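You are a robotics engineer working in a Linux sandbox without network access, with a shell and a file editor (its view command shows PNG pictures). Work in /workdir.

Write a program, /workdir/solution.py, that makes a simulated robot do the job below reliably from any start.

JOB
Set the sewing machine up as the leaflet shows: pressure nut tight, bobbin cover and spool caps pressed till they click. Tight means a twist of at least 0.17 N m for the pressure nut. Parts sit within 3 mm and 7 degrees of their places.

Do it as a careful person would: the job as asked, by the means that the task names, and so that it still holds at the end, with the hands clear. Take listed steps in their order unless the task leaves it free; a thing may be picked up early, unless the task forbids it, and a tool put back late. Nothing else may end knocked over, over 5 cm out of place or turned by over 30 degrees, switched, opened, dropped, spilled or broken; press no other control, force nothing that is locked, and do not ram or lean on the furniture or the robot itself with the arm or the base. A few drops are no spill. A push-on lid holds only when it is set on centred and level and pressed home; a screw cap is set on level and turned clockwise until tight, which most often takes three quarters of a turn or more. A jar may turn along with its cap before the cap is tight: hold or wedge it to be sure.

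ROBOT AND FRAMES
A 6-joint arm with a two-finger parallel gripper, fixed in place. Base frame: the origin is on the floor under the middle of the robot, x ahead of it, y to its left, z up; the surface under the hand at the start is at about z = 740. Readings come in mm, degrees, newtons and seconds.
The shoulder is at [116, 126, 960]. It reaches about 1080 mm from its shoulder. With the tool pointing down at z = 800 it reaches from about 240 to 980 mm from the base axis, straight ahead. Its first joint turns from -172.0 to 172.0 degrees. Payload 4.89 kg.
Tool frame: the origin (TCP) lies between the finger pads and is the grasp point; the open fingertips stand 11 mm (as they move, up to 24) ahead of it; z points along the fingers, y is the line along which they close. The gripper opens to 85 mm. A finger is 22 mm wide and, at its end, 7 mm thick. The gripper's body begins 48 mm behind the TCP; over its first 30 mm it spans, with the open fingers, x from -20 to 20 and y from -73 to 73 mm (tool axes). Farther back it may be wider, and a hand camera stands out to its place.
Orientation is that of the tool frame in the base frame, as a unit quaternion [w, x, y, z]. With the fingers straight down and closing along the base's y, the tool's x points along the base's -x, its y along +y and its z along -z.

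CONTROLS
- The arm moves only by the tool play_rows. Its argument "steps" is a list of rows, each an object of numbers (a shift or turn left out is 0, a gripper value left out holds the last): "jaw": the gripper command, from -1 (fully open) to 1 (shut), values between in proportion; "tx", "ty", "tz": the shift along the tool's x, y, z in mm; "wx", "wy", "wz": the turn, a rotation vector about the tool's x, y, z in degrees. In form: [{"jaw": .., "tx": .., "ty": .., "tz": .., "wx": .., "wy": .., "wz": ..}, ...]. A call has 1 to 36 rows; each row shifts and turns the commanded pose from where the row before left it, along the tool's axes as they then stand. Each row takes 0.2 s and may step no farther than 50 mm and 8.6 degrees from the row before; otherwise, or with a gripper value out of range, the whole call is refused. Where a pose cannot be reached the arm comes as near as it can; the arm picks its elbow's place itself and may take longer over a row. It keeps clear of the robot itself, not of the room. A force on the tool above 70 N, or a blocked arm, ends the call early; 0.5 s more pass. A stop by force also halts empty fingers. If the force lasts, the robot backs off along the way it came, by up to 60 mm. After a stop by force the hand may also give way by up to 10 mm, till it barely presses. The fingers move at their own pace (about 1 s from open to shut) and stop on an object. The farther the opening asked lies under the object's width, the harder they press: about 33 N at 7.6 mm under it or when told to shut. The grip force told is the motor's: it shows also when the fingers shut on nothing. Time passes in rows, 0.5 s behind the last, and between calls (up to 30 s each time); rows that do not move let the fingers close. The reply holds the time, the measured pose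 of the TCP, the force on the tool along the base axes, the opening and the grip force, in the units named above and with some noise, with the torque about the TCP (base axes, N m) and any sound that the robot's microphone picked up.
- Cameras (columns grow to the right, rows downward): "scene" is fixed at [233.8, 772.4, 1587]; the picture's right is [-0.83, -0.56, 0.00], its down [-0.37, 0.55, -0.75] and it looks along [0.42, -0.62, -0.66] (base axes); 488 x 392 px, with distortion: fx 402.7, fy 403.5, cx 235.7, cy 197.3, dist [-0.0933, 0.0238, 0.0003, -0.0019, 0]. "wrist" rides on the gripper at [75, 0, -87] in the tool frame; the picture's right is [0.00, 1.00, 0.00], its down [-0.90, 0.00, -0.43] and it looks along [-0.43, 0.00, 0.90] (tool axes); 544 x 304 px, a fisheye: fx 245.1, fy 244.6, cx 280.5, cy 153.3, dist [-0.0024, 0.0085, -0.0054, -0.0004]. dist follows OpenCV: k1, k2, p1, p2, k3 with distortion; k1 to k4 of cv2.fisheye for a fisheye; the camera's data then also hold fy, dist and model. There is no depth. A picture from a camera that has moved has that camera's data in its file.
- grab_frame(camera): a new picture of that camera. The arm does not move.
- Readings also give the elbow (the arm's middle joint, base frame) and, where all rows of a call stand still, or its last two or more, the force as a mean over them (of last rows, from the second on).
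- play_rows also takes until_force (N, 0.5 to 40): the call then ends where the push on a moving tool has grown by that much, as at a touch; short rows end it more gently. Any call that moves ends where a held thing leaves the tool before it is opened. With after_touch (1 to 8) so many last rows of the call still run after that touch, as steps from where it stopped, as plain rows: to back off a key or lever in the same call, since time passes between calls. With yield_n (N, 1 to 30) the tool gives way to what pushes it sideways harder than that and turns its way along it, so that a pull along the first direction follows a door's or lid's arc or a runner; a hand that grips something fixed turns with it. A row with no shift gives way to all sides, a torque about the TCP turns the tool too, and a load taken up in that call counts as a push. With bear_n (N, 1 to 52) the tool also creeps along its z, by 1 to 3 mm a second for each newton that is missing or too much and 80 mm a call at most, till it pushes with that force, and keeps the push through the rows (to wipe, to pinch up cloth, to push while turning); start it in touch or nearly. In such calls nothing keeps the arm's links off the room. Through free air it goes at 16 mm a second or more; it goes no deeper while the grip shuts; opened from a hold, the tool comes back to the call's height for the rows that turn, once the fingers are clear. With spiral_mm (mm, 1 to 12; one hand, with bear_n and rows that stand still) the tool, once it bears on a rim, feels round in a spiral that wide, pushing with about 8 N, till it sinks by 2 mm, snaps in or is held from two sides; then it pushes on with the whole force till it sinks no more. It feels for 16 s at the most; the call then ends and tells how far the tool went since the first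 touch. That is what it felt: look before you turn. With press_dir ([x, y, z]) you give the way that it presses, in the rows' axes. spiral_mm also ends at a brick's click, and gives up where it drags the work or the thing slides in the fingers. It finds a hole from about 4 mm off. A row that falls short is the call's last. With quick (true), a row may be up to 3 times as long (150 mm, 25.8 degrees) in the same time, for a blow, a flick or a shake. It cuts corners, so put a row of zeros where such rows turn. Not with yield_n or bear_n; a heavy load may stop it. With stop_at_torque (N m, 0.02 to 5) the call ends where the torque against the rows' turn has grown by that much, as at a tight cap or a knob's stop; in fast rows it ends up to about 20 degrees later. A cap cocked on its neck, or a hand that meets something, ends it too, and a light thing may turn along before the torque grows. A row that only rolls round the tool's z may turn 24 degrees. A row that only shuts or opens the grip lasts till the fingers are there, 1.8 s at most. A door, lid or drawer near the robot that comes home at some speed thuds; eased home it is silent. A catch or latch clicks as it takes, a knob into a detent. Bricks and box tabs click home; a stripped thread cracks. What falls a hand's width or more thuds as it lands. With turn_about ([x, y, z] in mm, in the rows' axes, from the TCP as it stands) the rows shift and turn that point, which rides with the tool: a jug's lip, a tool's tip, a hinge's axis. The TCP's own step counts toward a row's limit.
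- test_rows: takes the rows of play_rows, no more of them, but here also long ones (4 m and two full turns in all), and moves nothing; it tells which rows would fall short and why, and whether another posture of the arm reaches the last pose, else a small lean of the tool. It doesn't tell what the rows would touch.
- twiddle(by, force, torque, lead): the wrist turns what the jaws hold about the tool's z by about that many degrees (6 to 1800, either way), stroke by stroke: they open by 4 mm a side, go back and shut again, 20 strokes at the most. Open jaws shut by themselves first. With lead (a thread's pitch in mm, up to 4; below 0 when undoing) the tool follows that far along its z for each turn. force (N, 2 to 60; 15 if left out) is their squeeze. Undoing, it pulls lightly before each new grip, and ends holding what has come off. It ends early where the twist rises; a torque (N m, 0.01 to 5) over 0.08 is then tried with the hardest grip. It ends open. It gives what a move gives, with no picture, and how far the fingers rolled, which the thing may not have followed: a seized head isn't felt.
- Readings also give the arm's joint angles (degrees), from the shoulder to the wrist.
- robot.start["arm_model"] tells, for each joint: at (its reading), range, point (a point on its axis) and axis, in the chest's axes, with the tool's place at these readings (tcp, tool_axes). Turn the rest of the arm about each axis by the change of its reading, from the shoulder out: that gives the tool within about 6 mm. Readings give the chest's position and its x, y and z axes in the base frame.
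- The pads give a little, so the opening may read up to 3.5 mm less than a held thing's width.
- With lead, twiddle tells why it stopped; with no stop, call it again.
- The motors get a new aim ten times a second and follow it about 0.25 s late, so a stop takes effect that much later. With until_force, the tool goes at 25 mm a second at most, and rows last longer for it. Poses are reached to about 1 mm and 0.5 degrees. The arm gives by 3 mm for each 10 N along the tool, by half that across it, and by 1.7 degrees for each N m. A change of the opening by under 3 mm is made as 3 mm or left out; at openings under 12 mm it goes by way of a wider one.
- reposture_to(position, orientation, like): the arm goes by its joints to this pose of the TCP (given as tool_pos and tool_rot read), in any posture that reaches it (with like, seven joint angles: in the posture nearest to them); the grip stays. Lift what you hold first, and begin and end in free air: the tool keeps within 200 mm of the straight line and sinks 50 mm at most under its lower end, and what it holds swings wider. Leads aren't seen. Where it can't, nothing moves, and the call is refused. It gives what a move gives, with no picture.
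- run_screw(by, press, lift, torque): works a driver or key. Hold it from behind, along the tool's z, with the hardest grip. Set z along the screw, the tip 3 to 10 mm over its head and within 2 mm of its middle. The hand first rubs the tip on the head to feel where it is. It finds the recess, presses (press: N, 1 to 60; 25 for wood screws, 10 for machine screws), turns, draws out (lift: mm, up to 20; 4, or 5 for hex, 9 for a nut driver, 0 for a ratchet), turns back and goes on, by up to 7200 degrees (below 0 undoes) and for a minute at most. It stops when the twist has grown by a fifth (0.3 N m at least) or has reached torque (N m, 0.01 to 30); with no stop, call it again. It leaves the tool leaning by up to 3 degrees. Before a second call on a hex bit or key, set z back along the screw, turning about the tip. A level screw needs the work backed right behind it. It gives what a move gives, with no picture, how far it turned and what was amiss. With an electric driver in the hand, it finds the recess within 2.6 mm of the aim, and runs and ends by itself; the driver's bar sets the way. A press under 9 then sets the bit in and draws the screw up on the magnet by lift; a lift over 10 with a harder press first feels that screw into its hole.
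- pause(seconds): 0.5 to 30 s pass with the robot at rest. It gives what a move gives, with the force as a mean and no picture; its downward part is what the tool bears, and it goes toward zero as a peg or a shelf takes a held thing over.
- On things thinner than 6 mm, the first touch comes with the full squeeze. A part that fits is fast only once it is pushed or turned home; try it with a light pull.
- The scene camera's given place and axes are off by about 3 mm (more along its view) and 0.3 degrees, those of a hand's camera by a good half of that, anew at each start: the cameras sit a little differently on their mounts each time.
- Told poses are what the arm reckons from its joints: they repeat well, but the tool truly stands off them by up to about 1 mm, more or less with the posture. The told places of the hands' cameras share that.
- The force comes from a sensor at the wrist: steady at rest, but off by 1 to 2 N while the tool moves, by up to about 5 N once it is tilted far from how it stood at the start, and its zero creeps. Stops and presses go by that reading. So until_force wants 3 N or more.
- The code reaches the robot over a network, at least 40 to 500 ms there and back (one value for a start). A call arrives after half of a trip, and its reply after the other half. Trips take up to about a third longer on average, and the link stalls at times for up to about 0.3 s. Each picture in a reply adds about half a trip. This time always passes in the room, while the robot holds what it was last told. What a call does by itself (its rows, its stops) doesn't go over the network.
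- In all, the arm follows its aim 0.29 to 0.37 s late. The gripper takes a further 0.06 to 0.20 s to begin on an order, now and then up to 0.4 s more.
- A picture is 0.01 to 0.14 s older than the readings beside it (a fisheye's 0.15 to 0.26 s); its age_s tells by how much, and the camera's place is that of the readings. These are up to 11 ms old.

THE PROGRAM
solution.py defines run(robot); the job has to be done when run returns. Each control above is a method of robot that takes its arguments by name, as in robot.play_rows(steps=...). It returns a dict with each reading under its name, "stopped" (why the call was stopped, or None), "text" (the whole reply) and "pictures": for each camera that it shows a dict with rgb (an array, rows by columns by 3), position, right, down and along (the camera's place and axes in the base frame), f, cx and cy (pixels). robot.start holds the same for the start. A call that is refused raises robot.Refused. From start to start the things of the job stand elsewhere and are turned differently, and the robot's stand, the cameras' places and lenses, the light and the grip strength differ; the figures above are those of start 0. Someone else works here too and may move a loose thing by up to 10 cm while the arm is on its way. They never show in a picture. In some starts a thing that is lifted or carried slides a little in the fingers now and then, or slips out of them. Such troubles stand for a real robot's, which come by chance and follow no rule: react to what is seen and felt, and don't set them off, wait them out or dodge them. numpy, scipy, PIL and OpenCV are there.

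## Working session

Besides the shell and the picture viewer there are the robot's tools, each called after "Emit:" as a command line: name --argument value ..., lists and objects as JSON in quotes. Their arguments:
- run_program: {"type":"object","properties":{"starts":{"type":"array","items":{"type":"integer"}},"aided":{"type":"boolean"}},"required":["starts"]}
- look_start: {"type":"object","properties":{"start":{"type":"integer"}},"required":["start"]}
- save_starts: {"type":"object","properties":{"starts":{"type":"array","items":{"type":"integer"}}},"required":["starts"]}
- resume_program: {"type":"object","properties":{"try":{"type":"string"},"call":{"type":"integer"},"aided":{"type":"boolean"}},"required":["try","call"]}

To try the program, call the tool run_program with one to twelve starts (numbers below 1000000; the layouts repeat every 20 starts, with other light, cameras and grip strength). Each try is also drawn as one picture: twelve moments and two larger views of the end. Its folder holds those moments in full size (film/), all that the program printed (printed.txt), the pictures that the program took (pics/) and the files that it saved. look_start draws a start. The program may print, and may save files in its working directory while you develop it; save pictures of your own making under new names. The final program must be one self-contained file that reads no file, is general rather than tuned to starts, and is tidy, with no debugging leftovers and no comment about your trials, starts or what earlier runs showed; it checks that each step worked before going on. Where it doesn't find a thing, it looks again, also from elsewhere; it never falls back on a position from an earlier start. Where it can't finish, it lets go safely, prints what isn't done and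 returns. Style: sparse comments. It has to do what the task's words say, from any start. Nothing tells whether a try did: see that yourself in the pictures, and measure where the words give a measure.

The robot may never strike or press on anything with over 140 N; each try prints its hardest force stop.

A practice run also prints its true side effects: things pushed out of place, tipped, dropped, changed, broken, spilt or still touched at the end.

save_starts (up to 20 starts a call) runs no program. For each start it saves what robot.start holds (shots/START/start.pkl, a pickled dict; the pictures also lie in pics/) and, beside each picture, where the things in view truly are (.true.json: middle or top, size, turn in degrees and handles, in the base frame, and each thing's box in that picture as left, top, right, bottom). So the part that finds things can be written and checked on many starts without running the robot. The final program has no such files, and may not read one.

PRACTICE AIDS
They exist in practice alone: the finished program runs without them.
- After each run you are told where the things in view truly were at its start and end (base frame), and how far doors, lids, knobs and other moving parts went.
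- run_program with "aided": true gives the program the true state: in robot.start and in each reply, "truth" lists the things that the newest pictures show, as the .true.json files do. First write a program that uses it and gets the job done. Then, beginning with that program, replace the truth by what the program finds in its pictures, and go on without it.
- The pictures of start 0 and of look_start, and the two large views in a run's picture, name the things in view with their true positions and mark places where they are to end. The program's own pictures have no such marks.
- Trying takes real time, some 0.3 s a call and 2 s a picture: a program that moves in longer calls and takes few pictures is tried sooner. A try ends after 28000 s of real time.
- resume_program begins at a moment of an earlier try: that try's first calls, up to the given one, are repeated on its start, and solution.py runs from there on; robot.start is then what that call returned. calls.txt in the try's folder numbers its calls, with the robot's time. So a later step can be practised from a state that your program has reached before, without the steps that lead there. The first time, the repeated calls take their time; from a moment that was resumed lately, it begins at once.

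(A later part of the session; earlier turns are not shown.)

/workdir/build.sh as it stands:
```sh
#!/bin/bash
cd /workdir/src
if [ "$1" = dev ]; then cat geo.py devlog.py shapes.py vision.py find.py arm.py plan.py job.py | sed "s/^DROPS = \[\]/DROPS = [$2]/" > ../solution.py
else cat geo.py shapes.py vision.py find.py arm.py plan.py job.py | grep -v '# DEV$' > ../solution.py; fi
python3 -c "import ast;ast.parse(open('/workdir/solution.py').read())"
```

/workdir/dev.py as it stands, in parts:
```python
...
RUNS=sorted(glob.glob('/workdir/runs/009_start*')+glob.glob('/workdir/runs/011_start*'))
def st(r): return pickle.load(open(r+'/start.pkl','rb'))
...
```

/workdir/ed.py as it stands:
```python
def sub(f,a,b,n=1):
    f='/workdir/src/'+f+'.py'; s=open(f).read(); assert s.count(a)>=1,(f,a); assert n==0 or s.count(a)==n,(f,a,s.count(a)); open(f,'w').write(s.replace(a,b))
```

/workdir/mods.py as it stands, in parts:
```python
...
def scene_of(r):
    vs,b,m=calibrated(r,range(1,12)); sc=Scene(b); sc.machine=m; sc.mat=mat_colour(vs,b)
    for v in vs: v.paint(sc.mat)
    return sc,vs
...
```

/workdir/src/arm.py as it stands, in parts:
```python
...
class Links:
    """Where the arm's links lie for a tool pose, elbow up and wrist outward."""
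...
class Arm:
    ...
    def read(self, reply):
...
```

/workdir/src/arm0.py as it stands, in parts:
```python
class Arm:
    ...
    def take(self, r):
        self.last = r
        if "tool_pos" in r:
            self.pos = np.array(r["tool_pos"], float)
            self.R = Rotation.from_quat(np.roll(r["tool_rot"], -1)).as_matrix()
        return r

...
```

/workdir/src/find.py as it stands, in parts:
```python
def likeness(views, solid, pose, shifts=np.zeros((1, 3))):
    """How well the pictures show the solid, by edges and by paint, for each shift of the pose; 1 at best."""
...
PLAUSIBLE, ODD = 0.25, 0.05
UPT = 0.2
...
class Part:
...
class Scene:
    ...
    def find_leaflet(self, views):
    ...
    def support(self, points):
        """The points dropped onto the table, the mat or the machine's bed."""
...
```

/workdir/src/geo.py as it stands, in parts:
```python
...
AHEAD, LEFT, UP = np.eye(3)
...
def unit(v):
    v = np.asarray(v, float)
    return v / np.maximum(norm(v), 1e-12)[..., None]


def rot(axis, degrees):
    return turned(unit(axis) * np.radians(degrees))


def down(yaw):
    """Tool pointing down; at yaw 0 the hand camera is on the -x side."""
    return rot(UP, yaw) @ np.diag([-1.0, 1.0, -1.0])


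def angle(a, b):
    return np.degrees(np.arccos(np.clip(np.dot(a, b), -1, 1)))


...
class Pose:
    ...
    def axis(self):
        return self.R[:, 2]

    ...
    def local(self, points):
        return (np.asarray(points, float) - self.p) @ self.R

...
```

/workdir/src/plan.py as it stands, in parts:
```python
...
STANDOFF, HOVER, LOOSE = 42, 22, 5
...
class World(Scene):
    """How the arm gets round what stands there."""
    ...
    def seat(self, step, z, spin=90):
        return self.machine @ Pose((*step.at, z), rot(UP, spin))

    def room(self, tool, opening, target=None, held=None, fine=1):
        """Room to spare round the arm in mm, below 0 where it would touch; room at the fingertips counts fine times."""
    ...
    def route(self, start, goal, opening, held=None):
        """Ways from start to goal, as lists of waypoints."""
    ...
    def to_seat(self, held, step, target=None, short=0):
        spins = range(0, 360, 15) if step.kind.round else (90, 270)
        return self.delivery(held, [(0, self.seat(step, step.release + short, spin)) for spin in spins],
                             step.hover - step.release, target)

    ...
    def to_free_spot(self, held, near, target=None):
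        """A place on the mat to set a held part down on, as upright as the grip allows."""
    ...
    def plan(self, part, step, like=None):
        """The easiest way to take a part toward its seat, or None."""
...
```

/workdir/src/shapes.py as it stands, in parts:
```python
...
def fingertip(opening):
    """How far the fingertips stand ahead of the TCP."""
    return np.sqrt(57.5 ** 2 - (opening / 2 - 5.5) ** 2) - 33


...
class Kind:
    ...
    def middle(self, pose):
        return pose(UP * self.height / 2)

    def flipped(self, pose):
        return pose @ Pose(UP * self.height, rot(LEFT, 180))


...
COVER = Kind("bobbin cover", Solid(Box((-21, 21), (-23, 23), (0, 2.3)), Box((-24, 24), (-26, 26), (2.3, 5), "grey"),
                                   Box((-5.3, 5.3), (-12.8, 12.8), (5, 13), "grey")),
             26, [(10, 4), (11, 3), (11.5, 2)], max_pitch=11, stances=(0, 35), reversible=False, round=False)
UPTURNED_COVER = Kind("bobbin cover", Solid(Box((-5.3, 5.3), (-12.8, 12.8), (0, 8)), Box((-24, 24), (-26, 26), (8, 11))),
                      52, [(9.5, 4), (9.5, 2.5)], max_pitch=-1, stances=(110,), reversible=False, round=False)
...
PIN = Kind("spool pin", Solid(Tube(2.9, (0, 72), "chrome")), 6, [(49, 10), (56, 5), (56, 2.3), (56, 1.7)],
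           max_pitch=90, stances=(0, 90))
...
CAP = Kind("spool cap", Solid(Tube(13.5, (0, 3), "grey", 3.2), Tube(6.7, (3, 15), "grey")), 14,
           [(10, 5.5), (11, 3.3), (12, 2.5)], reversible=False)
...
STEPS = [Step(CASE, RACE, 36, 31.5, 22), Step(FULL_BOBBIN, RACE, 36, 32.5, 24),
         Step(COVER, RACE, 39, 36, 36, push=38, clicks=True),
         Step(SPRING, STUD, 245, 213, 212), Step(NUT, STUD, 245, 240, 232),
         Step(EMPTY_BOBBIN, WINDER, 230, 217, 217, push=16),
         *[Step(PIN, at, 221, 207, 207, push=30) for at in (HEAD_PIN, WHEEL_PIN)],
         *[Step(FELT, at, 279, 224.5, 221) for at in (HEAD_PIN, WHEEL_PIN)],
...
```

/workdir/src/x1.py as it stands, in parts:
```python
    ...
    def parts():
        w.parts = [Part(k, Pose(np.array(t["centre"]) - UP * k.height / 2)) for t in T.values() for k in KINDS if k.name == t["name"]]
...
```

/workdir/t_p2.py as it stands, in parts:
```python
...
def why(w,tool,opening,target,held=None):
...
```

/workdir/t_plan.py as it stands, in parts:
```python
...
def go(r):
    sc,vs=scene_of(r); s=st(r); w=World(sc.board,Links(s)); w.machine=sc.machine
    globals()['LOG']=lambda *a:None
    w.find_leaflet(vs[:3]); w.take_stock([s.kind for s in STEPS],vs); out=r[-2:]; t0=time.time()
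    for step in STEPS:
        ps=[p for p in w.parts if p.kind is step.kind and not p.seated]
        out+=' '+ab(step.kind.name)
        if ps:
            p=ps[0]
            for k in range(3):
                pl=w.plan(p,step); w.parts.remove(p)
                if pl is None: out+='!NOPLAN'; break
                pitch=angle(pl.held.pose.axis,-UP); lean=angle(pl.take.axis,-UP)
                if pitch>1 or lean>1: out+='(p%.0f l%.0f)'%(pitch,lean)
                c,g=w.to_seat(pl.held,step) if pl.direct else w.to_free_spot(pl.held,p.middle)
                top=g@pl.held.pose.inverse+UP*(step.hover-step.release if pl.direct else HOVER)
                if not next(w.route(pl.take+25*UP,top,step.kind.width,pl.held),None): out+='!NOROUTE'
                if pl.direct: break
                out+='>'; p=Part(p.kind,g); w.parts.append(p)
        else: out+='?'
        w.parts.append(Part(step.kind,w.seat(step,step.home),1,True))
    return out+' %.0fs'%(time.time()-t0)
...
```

```bash
cd /workdir && export OMP_NUM_THREADS=1 OPENBLAS_NUM_THREADS=1 && python3 - <<'E'
from ed import sub
sub('find','PLAUSIBLE, ODD = 0.25, 0.05\nUPT = 0.2\n','PLAUSIBLE, ODD = 0.25, 0.05\n')
sub('find','LEANING, UPT) for R, z, tilt','LEANING, ODD) for R, z, tilt')
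sub('find','''                    best = max(best, Part(kind, pose, likeness(views, kind.solid, pose)[0] - doubt), key=by_score)
''','''                    score = likeness(views, kind.solid, pose)[0] - doubt
                    if kind is COVER and pose.axis[2] < 0:
                        score = min(score, 0.7)  # its plain underside matches its top as well
                    best = max(best, Part(kind, pose, score), key=by_score)
''')
E
cat > t_odd.py <<'E'
from mods import *
import time,multiprocessing
def laid(w,kind,x,y,R):
    s=w.support(w.board((x,y,0))); R=w.board.R@R
    return Pose([*s[:2], s[2] - (kind.solid.hull @ R[2]).min()] - R[:, 2] * [1, 1, 0] * kind.height / 2, R)
CASES=[('feltbase',8,-60,-197,np.eye(3)),('feltbase2',8,-47,-218,np.eye(3)),('feltbed',8,-50,20,np.eye(3)),('caply',12,-60,250,rot((1,1,0),119)),('caply2',12,60,-280,rot((1,-.3,0),119)),('capinv',12,60,-280,rot((1,0,0),180)),
 ('pinly',6,60,-290,rot((1,.4,0),90)),('pinbed',6,-55,0,rot((1,0,0),90)),('sprly',3,-100,250,rot((1,2,0),90)),('spoolly',10,-120,0,rot((1,0.2,0),90)),('covup',2,-70,240,rot(UP,30)@rot(LEFT,158)),('covup2',2,-70,240,rot(UP,110)@rot(LEFT,180)),
 ('nutinv',4,-70,240,rot(LEFT,180)),('caseinv',0,-70,240,rot(LEFT,180)),('nutly',4,-70,240,rot(LEFT,90)),('boly',1,-70,240,rot(LEFT,90))]
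def go(r):
    sc,vs=scene_of(r); s=st(r); w=World(sc.board,Links(s)); w.machine=sc.machine
    globals()['LOG']=lambda *a:None
    w.find_leaflet(vs[:3]); out=r[-2:]
    for nm,k,x,y,R in CASES:
        step=STEPS[k]; t0=time.time()
        w.parts=[Part(s.kind,w.seat(s,s.home),1,True) for s in STEPS[:k]]
        p=Part(step.kind,laid(w,step.kind,x,y,R)); w.parts.append(p); out+='\n   '+nm
        for k in range(3):
            pl=w.plan(p,step); w.parts.remove(p)
            if pl is None: out+='!NOPLAN'; break
            pitch=angle(pl.held.pose.axis,-UP); lean=angle(pl.take.axis,-UP)
            out+='(p%.0f l%.0f)'%(pitch,lean)
            c,g=w.to_seat(pl.held,step) if pl.direct else w.to_free_spot(pl.held,p.middle)
            if g is None: out+='!NOSPOT'; break
            top=g@pl.held.pose.inverse+UP*(step.hover-step.release if pl.direct else HOVER)
            if not next(w.route(pl.take+25*UP,top,step.kind.width,pl.held),None): out+='!NOROUTE'
            if pl.direct: break
            out+='>%.0f'%angle(g.axis,UP)
            if 1<angle(g.axis,UP)<60 or pl.held.kind is not step.kind:
                q=w.board.local(step.kind.middle(g)); g=laid(w,step.kind,*q[:2],np.eye(3))
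            p=Part(p.kind,g); w.parts.append(p)
        out+=' %.0fs'%(time.time()-t0)
    return out.replace('\n   ',' | ')
with multiprocessing.Pool(2) as pool:
    for s in pool.imap(go,[r for r in RUNS if len(sys.argv)<2 or r[-2:] in sys.argv]): print(s)
E
time python3 t_odd.py 22 27 33 38 | grep -v leaflet
```

```text
22 | feltbase(p11 l11) 3s | feltbase2(p11 l11) 3s | feltbed(p20 l20) 9s | caply!NOPLAN 0s | caply2!NOPLAN 0s | capinv!NOPLAN 0s | pinly!NOPLAN 1s | pinbed!NOPLAN 4s | sprly(p90 l3) 1s | spoolly!NOPLAN 1s | covup(p60 l38)>110(p11 l11) 1s | covup2(p45 l45)>110(p11 l11) 1s | nutinv!NOPLAN 0s | caseinv!NOPLAN 0s | nutly(p45 l47)>25(p0 l0) 1s | boly(p75 l15)>35(p11 l11) 3s
27 | feltbase(p11 l11) 3s | feltbase2(p11 l11) 3s | feltbed(p20 l20) 9s | caply!NOPLAN 0s | caply2!NOPLAN 0s | capinv!NOPLAN 0s | pinly!NOPLAN 1s | pinbed!NOPLAN 4s | sprly(p90 l3) 1s | spoolly!NOPLAN 1s | covup(p60 l38)>110(p11 l11) 1s | covup2(p45 l45)>110(p11 l11) 1s | nutinv!NOPLAN 0s | caseinv!NOPLAN 0s | nutly(p45 l47)>25(p0 l0) 1s | boly(p90 l0)>35(p11 l11) 3s
33 | feltbase(p11 l11) 3s | feltbase2(p11 l11) 3s | feltbed(p20 l20) 10s | caply!NOPLAN 0s | caply2!NOPLAN 0s | capinv!NOPLAN 0s | pinly!NOPLAN 1s | pinbed!NOPLAN 4s | sprly(p90 l3) 1s | spoolly!NOPLAN 1s | covup!NOPLAN 0s | covup2!NOPLAN 1s | nutinv!NOPLAN 0s | caseinv!NOPLAN 0s | nutly(p75 l21)>25(p0 l0) 1s | boly(p90 l15)>35(p11 l11) 3s
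38 | feltbase(p11 l11) 3s | feltbase2(p11 l11) 3s | feltbed(p20 l20) 9s | caply!NOPLAN 0s | caply2!NOPLAN 0s | capinv!NOPLAN 0s | pinly!NOPLAN 1s | pinbed!NOPLAN 4s | sprly(p90 l3) 1s | spoolly!NOPLAN 1s | covup(p45 l23)>110(p11 l11) 1s | covup2(p45 l45)>110(p11 l11) 1s | nutinv!NOPLAN 0s | caseinv!NOPLAN 0s | nutly(p60 l30)>25(p0 l0) 1s | boly(p60 l30)>35(p11 l11) 3s
real	1m0.605s
user	1m59.440s
sys	0m0.406s
```

```bash
cd /workdir && for r in runs/016*; do echo $r; grep -E "INJECTED|> seen|STEP|> plan|NOPLAN" $r/log.txt | awk '/STEP/{s=$3" "$4; inj=0} /INJECTED/{inj=1; n=0} /> seen/{if(inj&&n<2){n++; if(n==2) printf "%s:%s  ", s, $NF}}' ; echo; done; cat t_p2.py | head -40
```

```text
runs/016_start47
bobbin case:0  full bobbin:0  bobbin cover:157  presser spring:0  pressure nut:0  empty bobbin:0  spool pin:0  spool felt:180  teal spool:180  pink spool:0  spool cap:0  
runs/016_start56
bobbin case:0  full bobbin:0  bobbin cover:0  presser spring:0  pressure nut:0  empty bobbin:0  spool pin:0  spool felt:180  teal spool:90  pink spool:0  spool cap:0  
runs/016_start57
bobbin case:0  full bobbin:0  bobbin cover:0  presser spring:90  pressure nut:0  empty bobbin:0  spool pin:104  spool felt:0  teal spool:0  pink spool:90  spool cap:0  
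runs/016_start58
bobbin case:0  full bobbin:0  bobbin cover:13  presser spring:90  pressure nut:0  empty bobbin:0  spool pin:0  spool felt:180  teal spool:90  pink spool:0  spool cap:0  
runs/016_start59
bobbin case:0  full bobbin:0  bobbin cover:0  presser spring:0  pressure nut:0  empty bobbin:0  spool pin:0  spool felt:0  teal spool:0  pink spool:90  spool cap:0  
runs/016_start60
bobbin case:0  full bobbin:0  bobbin cover:0  presser spring:0  pressure nut:0  empty bobbin:0  spool pin:105  spool felt:140  teal spool:0  pink spool:90  spool cap:0  
from mods import *
LOG=lambda *a:None
def why(w,tool,opening,target,held=None):
    sol=w.links.solve(tool)
    if sol is None: return 'unreach'
    pts,keep=hand_points(round(opening)); o={}
    for nm,(P_,K_) in dict(hand=(tool(pts),keep),arm=sol[2:]).items():
        o[nm+'-table']=(w.board.local(P_)[:,2]-K_-TABLE_Z).min()
        for n2,s,p in [('board',BOARD,w.board),('mach',MACHINE,w.machine),('leaf',LEAFLET,w.leaflet)]+[(q.kind.name+'*'*q.seated,q.kind.solid,q.pose) for q in w.parts]:
            o[nm+'-'+n2]=min(o.get(nm+'-'+n2,99),(s.distance(p.local(P_))-K_).min())
    return [(k,round(float(o[k]),1)) for k in sorted(o,key=o.get)[:3]],round(float(sol[1]))
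if __name__=='__main__':
  for r,last in (([r for r in RUNS if r.endswith('35')][0],13),([r for r in RUNS if r.endswith('23')][0],11)):
    sc,vs=scene_of(r); w=World(sc.board,Links(st(r))); w.machine=sc.machine
    w.find_leaflet(vs[:3]); w.take_stock([s.kind for s in STEPS[last-1:]],vs); print(vec(w.board))
    for s in STEPS[:last]: w.parts.append(Part(s.kind,w.seat(s,s.home),1,True))
    for p in [p for p in w.parts if p.kind is STEPS[last].kind and not p.seated]:
        pl=w.plan(p,STEPS[last]); print(w.board.local(p.middle),p.middle,p.pose.axis@w.board.R,pl is not None)
        if pl is None:
            for lean,d in product((0,15,30,45),(0,90,180,270)):
                if lean==0 and d: continue
                R=w.board.R@rot(rot(UP,d)@LEFT,lean)@down(0); print(lean,d,why(w,Pose(p.middle-R[:,2]*35,R),28,p))
        elif last==11:
            for z in 0,25,100,200,300: print(z,why(w,pl.take+z*UP,30,p))
            c,g=w.to_seat(pl.held,STEPS[last]); t=g@pl.held.pose.inverse
            for z in 0,75,100: print(z,why(w,t+z*UP,30,p))
```

```bash
cd /workdir && grep -H "left the tool" runs/01*/log.txt | cut -c1-170; cat > t_odd2.py <<'E'
from t_p2 import *
exec(open('t_odd.py').read().split('def go')[0].split('multiprocessing')[1])
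r=[r for r in RUNS if r.endswith('22')][0]
sc,vs=scene_of(r); w=World(sc.board,Links(st(r))); w.machine=sc.machine
import mods; mods.LOG=lambda *a:None
w.find_leaflet(vs[:3])
for nm,k,x,y,R in CASES:
    if nm not in sys.argv: continue
    step=STEPS[k]; kind=step.kind
    w.parts=[Part(s.kind,w.seat(s,s.home),1,True) for s in STEPS[:k]]
    p=Part(kind,laid(w,kind,x,y,R)); w.parts.append(p); print(nm,w.board.local(p.middle))
    for (height,depth),pitch,aside in product(kind.holds,(75,90,-90,135,-135),(0,6.5,-6.5)):
        R = down(0) @ rot(LEFT, -pitch)
        grip = Pose(height * UP - R @ [aside, 0, fingertip(kind.width) - depth], R)
        take=min((p.pose@Pose(R=rot(UP,s))@grip for s in range(0,360,15)),key=lambda t:t.axis[2])
        held=Part(kind,grip.inverse)
        ok=w.room(take,kind.width+7,p)>=0 and w.room(take,kind.width+3,p)>=0
        print(height,depth,pitch,aside,'lean %.0f'%angle(take.axis,-UP),why(w,take,kind.width+3,p),ok,*([w.to_seat(held,step,p)[0],w.to_free_spot(held,p.middle,p)[0]] if ok else []))
E
export OMP_NUM_THREADS=1 OPENBLAS_NUM_THREADS=1; python3 t_odd2.py pinly | grep -E " 0 lean|pinly"
```

```text
runs/014_start43/log.txt:   .84 t165 [616.0, -439.1, 885.0] F [-0.2, 0.1, -1.2] w 15.5 0.0 stopped in row 18: the held thing left the tool {'heard': 'thud'}
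runs/014_start43/log.txt:  > SETBACK stopped in row 18: the held thing left the tool; the commanded pose is now the measured one
runs/015_start43/log.txt:   .155 t285 [657.5, -251.1, 963.9] F [-1.5, 0.4, -0.6] w 19.2 0.1 stopped in row 6: the held thing left the tool {'heard': 'thud'}
runs/015_start43/log.txt:  > SETBACK stopped in row 6: the held thing left the tool; the commanded pose is now the measured one
runs/015_start43/log.txt:   .409 t967 [303.7, -797.4, 909.2] F [-1.1, 0.3, -0.2] w 6.5 0.1 stopped in row 4: the held thing left the tool 
runs/015_start43/log.txt:  > SETBACK stopped in row 4: the held thing left the tool; the commanded pose is now the measured one
runs/015_start53/log.txt:   .330 t825 [749.5, -110.6, 1048.7] F [-1.1, -0.2, 0.0] w 23.9 0.1 stopped in row 11: the held thing left the tool {'heard': 'thud, thud'}
runs/015_start53/log.txt:  > SETBACK stopped in row 11: the held thing left the tool; the commanded pose is now the measured one
runs/016_start47/log.txt:   .64 t101 [607.5, 425.8, 874.0] F [-0.2, 0.7, 0.2] w 25.9 0.0 stopped in row 10: the held thing left the tool {'heard': 'thud'}
runs/016_start47/log.txt:  > SETBACK stopped in row 10: the held thing left the tool; the commanded pose is now the measured one
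runs/016_start47/log.txt:   .725 t1470 [689.7, -156.7, 1099.0] F [0.0, 1.6, -0.8] w 24.3 0.0 stopped in row 11: the held thing left the tool {'heard': 'thud'}
pinly [  60.   -290.      2.87]
49 10 75 0 lean 16 ([('hand-board', -5.8), ('hand-table', -1.5), ('hand-spool pin', 1.1)], 72) False
49 10 90 0 lean 7 ([('hand-board', -5.3), ('hand-table', 1.0), ('hand-spool pin', 1.3)], 71) False
49 10 -90 0 lean 7 ([('hand-board', -5.3), ('hand-table', 1.0), ('hand-spool pin', 1.3)], 30) False
49 10 135 0 lean 45 ([('arm-mach', -71.9), ('arm-empty bobbin*', -32.3), ('hand-mach', -18.9)], 17) False
49 10 -135 0 lean 45 ([('arm-mach', -71.9), ('arm-empty bobbin*', -32.3), ('hand-mach', -12.6)], 17) False
56 5 75 0 lean 16 ([('hand-board', -5.3), ('hand-spool pin', 1.1), ('hand-table', 3.3)], 72) False
56 5 90 0 lean 7 ([('hand-board', -4.1), ('hand-spool pin', 1.3), ('hand-table', 5.9)], 71) False
56 5 -90 0 lean 7 ([('hand-board', -4.1), ('hand-spool pin', 1.3), ('hand-table', 5.9)], 29) False
56 5 135 0 lean 45 ([('arm-mach', -69.0), ('arm-empty bobbin*', -35.9), ('hand-mach', -18.7)], 18) False
56 5 -135 0 lean 45 ([('arm-mach', -69.0), ('arm-empty bobbin*', -35.9), ('hand-mach', -13.7)], 18) False
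56 2.3 75 0 lean 16 ([('hand-board', -4.1), ('hand-spool pin', 1.1), ('hand-table', 5.9)], 72) False
56 2.3 90 0 lean 7 ([('hand-board', -1.4), ('hand-spool pin', 1.3), ('hand-table', 8.6)], 71) False
56 2.3 -90 0 lean 7 ([('hand-board', -1.4), ('hand-spool pin', 1.3), ('hand-table', 8.6)], 29) False
56 2.3 135 0 lean 45 ([('arm-mach', -68.6), ('arm-empty bobbin*', -37.7), ('hand-mach', -16.8)], 17) False
56 2.3 -135 0 lean 45 ([('arm-mach', -68.6), ('arm-empty bobbin*', -37.7), ('hand-mach', -13.9)], 17) False
56 1.7 75 0 lean 16 ([('hand-board', -3.6), ('hand-spool pin', 1.1), ('hand-table', 6.4)], 72) False
56 1.7 90 0 lean 7 ([('hand-board', -0.8), ('hand-spool pin', 1.4), ('hand-table', 9.2)], 71) False
56 1.7 -90 0 lean 7 ([('hand-board', -0.8), ('hand-spool pin', 1.4), ('hand-table', 9.2)], 30) False
56 1.7 135 0 lean 45 ([('arm-mach', -68.2), ('arm-empty bobbin*', -38.1), ('hand-mach', -16.4)], 17) False
56 1.7 -135 0 lean 45 ([('arm-mach', -68.2), ('arm-empty bobbin*', -38.1), ('hand-mach', -13.4)], 17) False
```

```bash
cd /workdir && export OMP_NUM_THREADS=1 OPENBLAS_NUM_THREADS=1 && grep -n "UPT\b\|plain underside" src/find.py; python3 - <<'E'
from ed import sub
sub('plan','''        tilt = angle(part.pose.axis, UP)
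        poses = [part.pose, kind.flipped(part.pose)] if kind.reversible else [part.pose]
        if kind is COVER and tilt > 90:
            kind, poses = UPTURNED_COVER, [kind.flipped(part.pose)]
''','''        pose, tilt = part.pose, angle(part.pose.axis, UP)
        if kind.round and 3 < tilt < 177:
            level = unit(np.cross(UP, pose.axis))
            pose = Pose(pose.p, np.stack([np.cross(level, pose.axis), level, pose.axis], 1))
        poses = [pose, kind.flipped(pose)] if kind.reversible else [pose]
        if kind is COVER and tilt > 90:
            kind, poses = UPTURNED_COVER, [kind.flipped(pose)]
''')
E
sed -i 's/for s in range(0,360,15))/for s in range(0,360,1))/' t_odd2.py; python3 t_odd2.py caply | cut -c1-150; python3 t_odd.py 22 33 | grep -v leaflet
```

```text
210:                        score = min(score, 0.7)  # its plain underside matches its top as well
caply [-60.   250.     9.53]
10 5.5 75 0 lean 44 ([('arm-teal spool*', -68.3), ('arm-spool pin*', -57.2), ('arm-spool felt*', -49.5)], 25) False
10 5.5 75 6.5 lean 44 ([('arm-teal spool*', -64.5), ('arm-spool felt*', -53.8), ('arm-spool pin*', -53.4)], 25) False
10 5.5 75 -6.5 lean 44 ([('arm-teal spool*', -71.9), ('arm-spool pin*', -60.8), ('arm-spool felt*', -45.2)], 24) False
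10 5.5 90 0 lean 29 ([('arm-teal spool*', -35.1), ('arm-spool pin*', -23.6), ('arm-pressure nut*', -19.5)], 40) False
10 5.5 90 6.5 lean 29 ([('arm-teal spool*', -39.3), ('arm-spool pin*', -28.2), ('arm-spool felt*', -24.4)], 40) False
10 5.5 90 -6.5 lean 29 ([('arm-teal spool*', -30.9), ('arm-pressure nut*', -19.1), ('arm-spool pin*', -18.9)], 39) False
10 5.5 -90 0 lean 29 ([('arm-teal spool*', -35.1), ('arm-spool pin*', -23.6), ('arm-pressure nut*', -19.5)], 39) False
10 5.5 -90 6.5 lean 29 ([('arm-teal spool*', -30.9), ('arm-pressure nut*', -19.1), ('arm-spool pin*', -18.9)], 39) False
10 5.5 -90 -6.5 lean 29 ([('arm-teal spool*', -39.3), ('arm-spool pin*', -28.2), ('arm-spool felt*', -24.4)], 38) False
10 5.5 135 0 lean 16 ([('hand-spool cap', -1.3), ('hand-board', -0.4), ('hand-table', 9.6)], 54) False
10 5.5 135 6.5 lean 16 ([('hand-spool cap', -0.8), ('hand-board', 1.4), ('hand-table', 11.4)], 54) False
10 5.5 135 -6.5 lean 16 ([('hand-board', -2.2), ('hand-spool cap', -1.9), ('hand-table', 7.8)], 54) False
10 5.5 -135 0 lean 16 ([('hand-spool cap', -1.3), ('hand-board', -0.4), ('hand-table', 9.6)], 54) False
10 5.5 -135 6.5 lean 16 ([('hand-board', -2.2), ('hand-spool cap', -1.9), ('hand-table', 7.8)], 54) False
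10 5.5 -135 -6.5 lean 16 ([('hand-spool cap', -0.8), ('hand-board', 1.4), ('hand-table', 11.4)], 54) False
11 3.3 75 0 lean 44 ([('arm-teal spool*', -66.4), ('arm-spool pin*', -55.3), ('arm-pink spool*', -49.6)], 25) False
11 3.3 75 6.5 lean 44 ([('arm-teal spool*', -62.5), ('arm-pink spool*', -52.5), ('arm-spool felt*', -52.4)], 25) False
11 3.3 75 -6.5 lean 44 ([('arm-teal spool*', -70.1), ('arm-spool pin*', -59.0), ('arm-pink spool*', -46.4)], 25) False
11 3.3 90 0 lean 29 ([('arm-teal spool*', -36.9), ('arm-spool pin*', -25.2), ('arm-spool felt*', -19.0)], 40) False
11 3.3 90 6.5 lean 29 ([('arm-teal spool*', -40.8), ('arm-spool pin*', -29.7), ('arm-spool felt*', -24.1)], 40) False
11 3.3 90 -6.5 lean 29 ([('arm-teal spool*', -32.6), ('arm-spool pin*', -20.5), ('arm-pressure nut*', -18.5)], 39) False
11 3.3 -90 0 lean 29 ([('arm-teal spool*', -36.9), ('arm-spool pin*', -25.2), ('arm-spool felt*', -19.0)], 39) False
11 3.3 -90 6.5 lean 29 ([('arm-teal spool*', -32.6), ('arm-spool pin*', -20.5), ('arm-pressure nut*', -18.5)], 39) False
11 3.3 -90 -6.5 lean 29 ([('arm-teal spool*', -40.8), ('arm-spool pin*', -29.7), ('arm-spool felt*', -24.1)], 38) False
11 3.3 135 0 lean 16 ([('hand-spool cap', -0.8), ('hand-board', 1.2), ('hand-table', 11.2)], 54) False
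11 3.3 135 6.5 lean 16 ([('hand-spool cap', -1.4), ('hand-board', 3.0), ('hand-table', 13.0)], 54) False
11 3.3 135 -6.5 lean 16 ([('hand-spool cap', -1.3), ('hand-board', -0.6), ('hand-table', 9.4)], 54) False
11 3.3 -135 0 lean 16 ([('hand-spool cap', -0.8), ('hand-board', 1.2), ('hand-table', 11.2)], 54) False
11 3.3 -135 6.5 lean 16 ([('hand-spool cap', -1.3), ('hand-board', -0.6), ('hand-table', 9.4)], 54) False
11 3.3 -135 -6.5 lean 16 ([('hand-spool cap', -1.4), ('hand-board', 3.0), ('hand-table', 13.0)], 54) False
12 2.5 75 0 lean 44 ([('arm-teal spool*', -65.2), ('arm-spool pin*', -54.1), ('arm-pink spool*', -50.5)], 25) False
12 2.5 75 6.5 lean 44 ([('arm-teal spool*', -61.3), ('arm-pink spool*', -53.3), ('arm-spool felt*', -52.0)], 25) False
12 2.5 75 -6.5 lean 44 ([('arm-teal spool*', -69.0), ('arm-spool pin*', -57.9), ('arm-pink spool*', -47.4)], 25) False
12 2.5 90 0 lean 29 ([('arm-teal spool*', -38.0), ('arm-spool pin*', -26.2), ('arm-spool felt*', -19.4)], 40) False
12 2.5 90 6.5 lean 29 ([('arm-teal spool*', -41.9), ('arm-spool pin*', -30.8), ('arm-spool felt*', -24.4)], 40) False
12 2.5 90 -6.5 lean 29 ([('arm-teal spool*', -33.7), ('arm-spool pin*', -21.6), ('arm-pressure nut*', -18.3)], 40) False
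12 2.5 -90 0 lean 29 ([('arm-teal spool*', -38.0), ('arm-spool pin*', -26.2), ('arm-spool felt*', -19.4)], 39) False
12 2.5 -90 6.5 lean 29 ([('arm-teal spool*', -33.7), ('arm-spool pin*', -21.6), ('arm-pressure nut*', -18.3)], 39) False
12 2.5 -90 -6.5 lean 29 ([('arm-teal spool*', -41.9), ('arm-spool pin*', -30.8), ('arm-spool felt*', -24.4)], 38) False
12 2.5 135 0 lean 16 ([('hand-spool cap', -1.1), ('hand-board', 1.5), ('hand-table', 11.5)], 54) False
12 2.5 135 6.5 lean 16 ([('hand-spool cap', -1.0), ('hand-board', 3.3), ('hand-table', 13.3)], 54) False
12 2.5 135 -6.5 lean 16 ([('hand-spool cap', -1.7), ('hand-board', -0.3), ('hand-table', 9.7)], 54) False
12 2.5 -135 0 lean 16 ([('hand-spool cap', -1.1), ('hand-board', 1.5), ('hand-table', 11.5)], 54) False
12 2.5 -135 6.5 lean 16 ([('hand-spool cap', -1.7), ('hand-board', -0.3), ('hand-table', 9.7)], 54) False
12 2.5 -135 -6.5 lean 16 ([('hand-spool cap', -1.0), ('hand-board', 3.3), ('hand-table', 13.3)], 54) False
22 | feltbase(p11 l11) 4s | feltbase2(p11 l11) 4s | feltbed(p20 l20) 10s | caply!NOPLAN 0s | caply2!NOPLAN 0s | capinv!NOPLAN 0s | pinly(p90 l0) 1s | pinbed!NOPLAN 4s | sprly(p75 l15) 1s | spoolly!NOPLAN 1s | covup(p60 l38)>110(p11 l11) 1s | covup2(p45 l45)>110(p11 l11) 1s | nutinv!NOPLAN 0s | caseinv!NOPLAN 0s | nutly(p45 l47)>25(p0 l0) 2s | boly(p75 l15)>35(p11 l11) 4s
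33 | feltbase(p11 l11) 4s | feltbase2(p11 l11) 3s | feltbed(p20 l20) 11s | caply!NOPLAN 0s | caply2!NOPLAN 0s | capinv!NOPLAN 0s | pinly(p90 l0) 1s | pinbed!NOPLAN 4s | sprly(p75 l15) 1s | spoolly!NOPLAN 1s | covup!NOPLAN 0s | covup2!NOPLAN 1s | nutinv!NOPLAN 0s | caseinv!NOPLAN 0s | nutly(p75 l21)>25(p0 l0) 1s | boly(p90 l15)>35(p11 l11) 4s
```

```bash
cd /workdir && export OMP_NUM_THREADS=1 OPENBLAS_NUM_THREADS=1 && python3 - <<'E'
from ed import sub
sub('geo','from dataclasses import dataclass\n','from dataclasses import dataclass, replace\n')
sub('shapes','''STANDS = {PIN''','''TOPPLED_CAP = replace(CAP, width=27, holds=[(1.5, 6), (1.5, 3)], max_pitch=-1)
STANDS = {PIN''')
sub('plan','''            kind, poses = UPTURNED_COVER, [kind.flipped(pose)]
''','''            kind, poses = UPTURNED_COVER, [kind.flipped(pose)]
        if kind is CAP and tilt > 90:
            kind = TOPPLED_CAP
''')
sub('plan','pitches = 0, 11, -11, 20, -20, 30, -30, 45, -45, 60, -60, 75, -75, 90, -90, 135, -135','pitches = [0] + [sign * pitch for pitch in (11, 20, 30, 45, 60, 75, 90, 128) for sign in (1, -1)]')
E
python3 t_odd.py 22 33 27 38 | grep -v leaflet
```

```text
22 | feltbase(p11 l11) 4s | feltbase2(p11 l11) 4s | feltbed(p20 l20) 10s | caply(p128 l9)>90(p0 l0) 1s | caply2(p90 l29)>90(p0 l0) 2s | capinv(p128 l52)>90(p0 l0) 1s | pinly(p90 l0) 1s | pinbed!NOPLAN 4s | sprly(p75 l15) 1s | spoolly!NOPLAN 1s | covup(p60 l38)>110(p11 l11) 1s | covup2(p45 l45)>110(p11 l11) 1s | nutinv!NOPLAN 0s | caseinv!NOPLAN 0s | nutly(p45 l47)>25(p0 l0) 2s | boly(p75 l15)>35(p11 l11) 4s
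27 | feltbase(p11 l11) 4s | feltbase2(p11 l11) 4s | feltbed(p20 l20) 10s | caply(p128 l9)>90(p0 l0) 1s | caply2(p90 l29)>90(p0 l0) 2s | capinv(p128 l52)>90(p0 l0) 1s | pinly(p90 l0) 1s | pinbed!NOPLAN 4s | sprly(p75 l15) 1s | spoolly!NOPLAN 1s | covup(p60 l38)>110(p11 l11) 1s | covup2(p45 l45)>110(p11 l11) 1s | nutinv!NOPLAN 0s | caseinv!NOPLAN 0s | nutly(p45 l47)>25(p0 l0) 2s | boly(p90 l0)>35(p11 l11) 4s
33 | feltbase(p11 l11) 3s | feltbase2(p11 l11) 3s | feltbed(p20 l20) 11s | caply(p128 l9)>90(p0 l0) 1s | caply2(p90 l29)>90(p0 l0) 2s | capinv(p128 l52)>90(p0 l0) 1s | pinly(p90 l0) 1s | pinbed!NOPLAN 4s | sprly(p75 l15) 1s | spoolly!NOPLAN 1s | covup!NOPLAN 0s | covup2!NOPLAN 1s | nutinv!NOPLAN 0s | caseinv!NOPLAN 0s | nutly(p75 l21)>25(p0 l0) 1s | boly(p90 l15)>35(p11 l11) 4s
38 | feltbase(p11 l11) 3s | feltbase2(p11 l11) 4s | feltbed(p20 l20) 10s | caply(p90 l29)>90(p0 l0) 1s | caply2(p90 l29)>90(p0 l0) 1s | capinv(p128 l52)>90(p0 l0) 1s | pinly(p90 l0) 1s | pinbed!NOPLAN 4s | sprly(p75 l15) 1s | spoolly!NOPLAN 1s | covup(p45 l23)>110(p11 l11) 1s | covup2(p45 l45)>110(p11 l11) 1s | nutinv!NOPLAN 0s | caseinv!NOPLAN 0s | nutly(p60 l30)>25(p0 l0) 1s | boly(p60 l30)>35(p11 l11) 3s
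```

```bash
cd /workdir && export OMP_NUM_THREADS=1 OPENBLAS_NUM_THREADS=1 && python3 - <<'E'
from ed import sub
sub('shapes','holds=[(1.5, 6), (1.5, 3)], max_pitch=-1)','holds=[(1.5, 6), (1.5, 3)], max_pitch=-1, stances=(35, 52, 90))')
E
sed -i 's/(75,90,-90,135,-135)/(128,-128)/' t_odd2.py; python3 t_odd2.py nutinv caseinv | cut -c1-170; python3 t_odd.py 22 33 | grep -v leaflet | cut -c1-260
```

```text
nutinv [-70. 240.   7.]
9 6 128 0 lean 52 ([('hand-board', -5.4), ('hand-pressure nut', 1.3), ('hand-table', 2.3)], 18) False
9 6 128 6.5 lean 52 ([('hand-board', -5.3), ('hand-table', -2.9), ('hand-pressure nut', 1.3)], 18) False
9 6 128 -6.5 lean 52 ([('hand-board', -2.6), ('hand-pressure nut', 1.3), ('hand-table', 7.4)], 18) False
9 6 -128 0 lean 52 ([('hand-board', -9.8), ('hand-table', -6.1), ('hand-pressure nut', 1.3)], 18) False
9 6 -128 6.5 lean 52 ([('hand-board', -9.1), ('hand-table', -0.9), ('hand-pressure nut', 1.3)], 18) False
9 6 -128 -6.5 lean 52 ([('hand-table', -11.2), ('hand-board', -9.5), ('hand-pressure nut', 1.3)], 18) False
10 3.5 128 0 lean 52 ([('hand-board', -4.9), ('hand-pressure nut', 1.3), ('hand-table', 2.8)], 18) False
10 3.5 128 6.5 lean 52 ([('hand-board', -5.4), ('hand-table', -2.3), ('hand-pressure nut', 1.3)], 18) False
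10 3.5 128 -6.5 lean 52 ([('hand-board', -2.1), ('hand-pressure nut', 1.3), ('hand-table', 7.9)], 18) False
10 3.5 -128 0 lean 52 ([('hand-board', -9.7), ('hand-table', -5.5), ('hand-pressure nut', 1.3)], 18) False
10 3.5 -128 6.5 lean 52 ([('hand-board', -9.6), ('hand-table', -0.4), ('hand-pressure nut', 1.3)], 18) False
10 3.5 -128 -6.5 lean 52 ([('hand-table', -10.6), ('hand-board', -8.9), ('hand-pressure nut', 1.3)], 18) False
caseinv [-70. 240.   7.]
11 3 128 0 lean 52 ([('hand-board', -5.5), ('hand-bobbin case', 1.2), ('hand-table', 2.2)], 18) False
11 3 128 6.5 lean 52 ([('hand-board', -5.4), ('hand-table', -3.0), ('hand-bobbin case', 1.2)], 18) False
11 3 128 -6.5 lean 52 ([('hand-board', -2.7), ('hand-bobbin case', 1.2), ('hand-table', 7.3)], 18) False
11 3 -128 0 lean 52 ([('hand-board', -9.3), ('hand-table', -6.5), ('hand-bobbin case', 1.2)], 18) False
11 3 -128 6.5 lean 52 ([('hand-board', -8.6), ('hand-table', -1.4), ('hand-bobbin case', 1.2)], 18) False
11 3 -128 -6.5 lean 52 ([('hand-table', -11.7), ('hand-board', -10.0), ('hand-bobbin case', 1.2)], 18) False
9 5 128 0 lean 52 ([('hand-board', -4.8), ('hand-bobbin case', 1.2), ('hand-table', 2.9)], 18) False
9 5 128 6.5 lean 52 ([('hand-board', -5.4), ('hand-table', -2.2), ('hand-bobbin case', 1.2)], 18) False
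9 5 128 -6.5 lean 52 ([('hand-board', -1.9), ('hand-bobbin case', 1.2), ('hand-table', 8.1)], 18) False
9 5 -128 0 lean 52 ([('hand-board', -9.9), ('hand-table', -5.8), ('hand-bobbin case', 1.2)], 18) False
9 5 -128 6.5 lean 52 ([('hand-board', -9.3), ('hand-table', -0.7), ('hand-bobbin case', 1.2)], 18) False
9 5 -128 -6.5 lean 52 ([('hand-table', -10.9), ('hand-board', -9.2), ('hand-bobbin case', 1.2)], 18) False
22 | feltbase(p11 l11) 3s | feltbase2(p11 l11) 3s | feltbed(p20 l20) 9s | caply(p128 l9)>90(p0 l0) 1s | caply2(p75 l44)>52(p0 l0) 2s | capinv(p128 l52)>90(p0 l0) 1s | pinly(p90 l0) 1s | pinbed!NOPLAN 4s | sprly(p75 l15) 1s | spoolly!NOPLAN 1s | covup(p60 l38)>
33 | feltbase(p11 l11) 3s | feltbase2(p11 l11) 3s | feltbed(p20 l20) 10s | caply(p128 l9)>90(p0 l0) 1s | caply2(p75 l44)>52(p0 l0) 2s | capinv(p128 l52)>90(p0 l0) 1s | pinly(p90 l0) 1s | pinbed!NOPLAN 4s | sprly(p75 l15) 1s | spoolly!NOPLAN 1s | covup!NOPLAN 0
```

```bash
cd /workdir && export OMP_NUM_THREADS=1 OPENBLAS_NUM_THREADS=1 && python3 - <<'E'
from ed import sub
sub('plan','''        poses = [pose, kind.flipped(pose)] if kind.reversible else [pose]
        if kind is COVER and tilt > 90:
            kind, poses = UPTURNED_COVER, [kind.flipped(pose)]
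        if kind is CAP and tilt > 90:
            kind = TOPPLED_CAP
''','''        if kind is COVER and tilt > 90:
            kind, pose = UPTURNED_COVER, kind.flipped(pose)
        elif kind is CAP and tilt > 90:
            kind = TOPPLED_CAP
        elif tilt > 135 and not kind.reversible:
            kind = replace(kind, holds=[(kind.height - height, depth) for height, depth in kind.holds])
        poses = [pose, kind.flipped(pose)] if kind.reversible else [pose]
''')
E
python3 t_odd.py 22 33 | grep -v leaflet | cut -c240-; bash build.sh dev; rm -rf bak/src_018; cp -r src bak/src_018
```

```text
N 1s | covup(p60 l38)>110(p11 l11) 1s | covup2(p45 l45)>110(p11 l11) 1s | nutinv!NOPLAN 0s | caseinv(p128 l52)>90(p11 l11) 3s | nutly(p45 l47)>25(p0 l0) 2s | boly(p75 l15)>35(p11 l11) 4s
N 1s | covup!NOPLAN 0s | covup2!NOPLAN 1s | nutinv!NOPLAN 0s | caseinv(p128 l52)>90(p11 l11) 3s | nutly(p75 l21)>25(p0 l0) 1s | boly(p90 l15)>35(p11 l11) 4s
```

```bash
cd /workdir && export OMP_NUM_THREADS=1 OPENBLAS_NUM_THREADS=1 && sed -i 's/in product(kind.holds,/in product([(kind.height-a,b) for a,b in kind.holds],/' t_odd2.py; python3 t_odd2.py nutinv | cut -c1-170
```

```text
nutinv [-70. 240.   7.]
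5.0 6 128 0 lean 52 ([('hand-board', -3.7), ('hand-pressure nut', 1.3), ('hand-table', 6.3)], 18) False
5.0 6 128 6.5 lean 52 ([('hand-board', -5.0), ('hand-table', 1.1), ('hand-pressure nut', 1.3)], 18) False
5.0 6 128 -6.5 lean 52 ([('hand-pressure nut', 1.3), ('hand-board', 1.4), ('hand-table', 11.4)], 18) True inf inf
5.0 6 -128 0 lean 52 ([('hand-board', -7.9), ('hand-table', -2.1), ('hand-pressure nut', 1.3)], 18) False
5.0 6 -128 6.5 lean 52 ([('hand-board', -6.9), ('hand-pressure nut', 1.3), ('hand-table', 3.1)], 18) False
5.0 6 -128 -6.5 lean 52 ([('hand-board', -8.7), ('hand-table', -7.2), ('hand-pressure nut', 1.3)], 18) False
4.0 3.5 128 0 lean 52 ([('hand-board', -1.2), ('hand-pressure nut', 1.3), ('hand-table', 8.8)], 18) False
4.0 3.5 128 6.5 lean 52 ([('hand-board', -4.7), ('hand-pressure nut', 1.3), ('hand-table', 3.7)], 18) False
4.0 3.5 128 -6.5 lean 52 ([('hand-pressure nut', 1.3), ('hand-board', 3.9), ('hand-table', 13.9)], 18) True inf inf
4.0 3.5 -128 0 lean 52 ([('hand-board', -9.5), ('hand-table', 0.5), ('hand-pressure nut', 1.3)], 18) False
4.0 3.5 -128 6.5 lean 52 ([('hand-board', -4.4), ('hand-pressure nut', 1.3), ('hand-table', 5.6)], 18) False
4.0 3.5 -128 -6.5 lean 52 ([('hand-board', -8.8), ('hand-table', -4.6), ('hand-pressure nut', 1.3)], 18) False
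```

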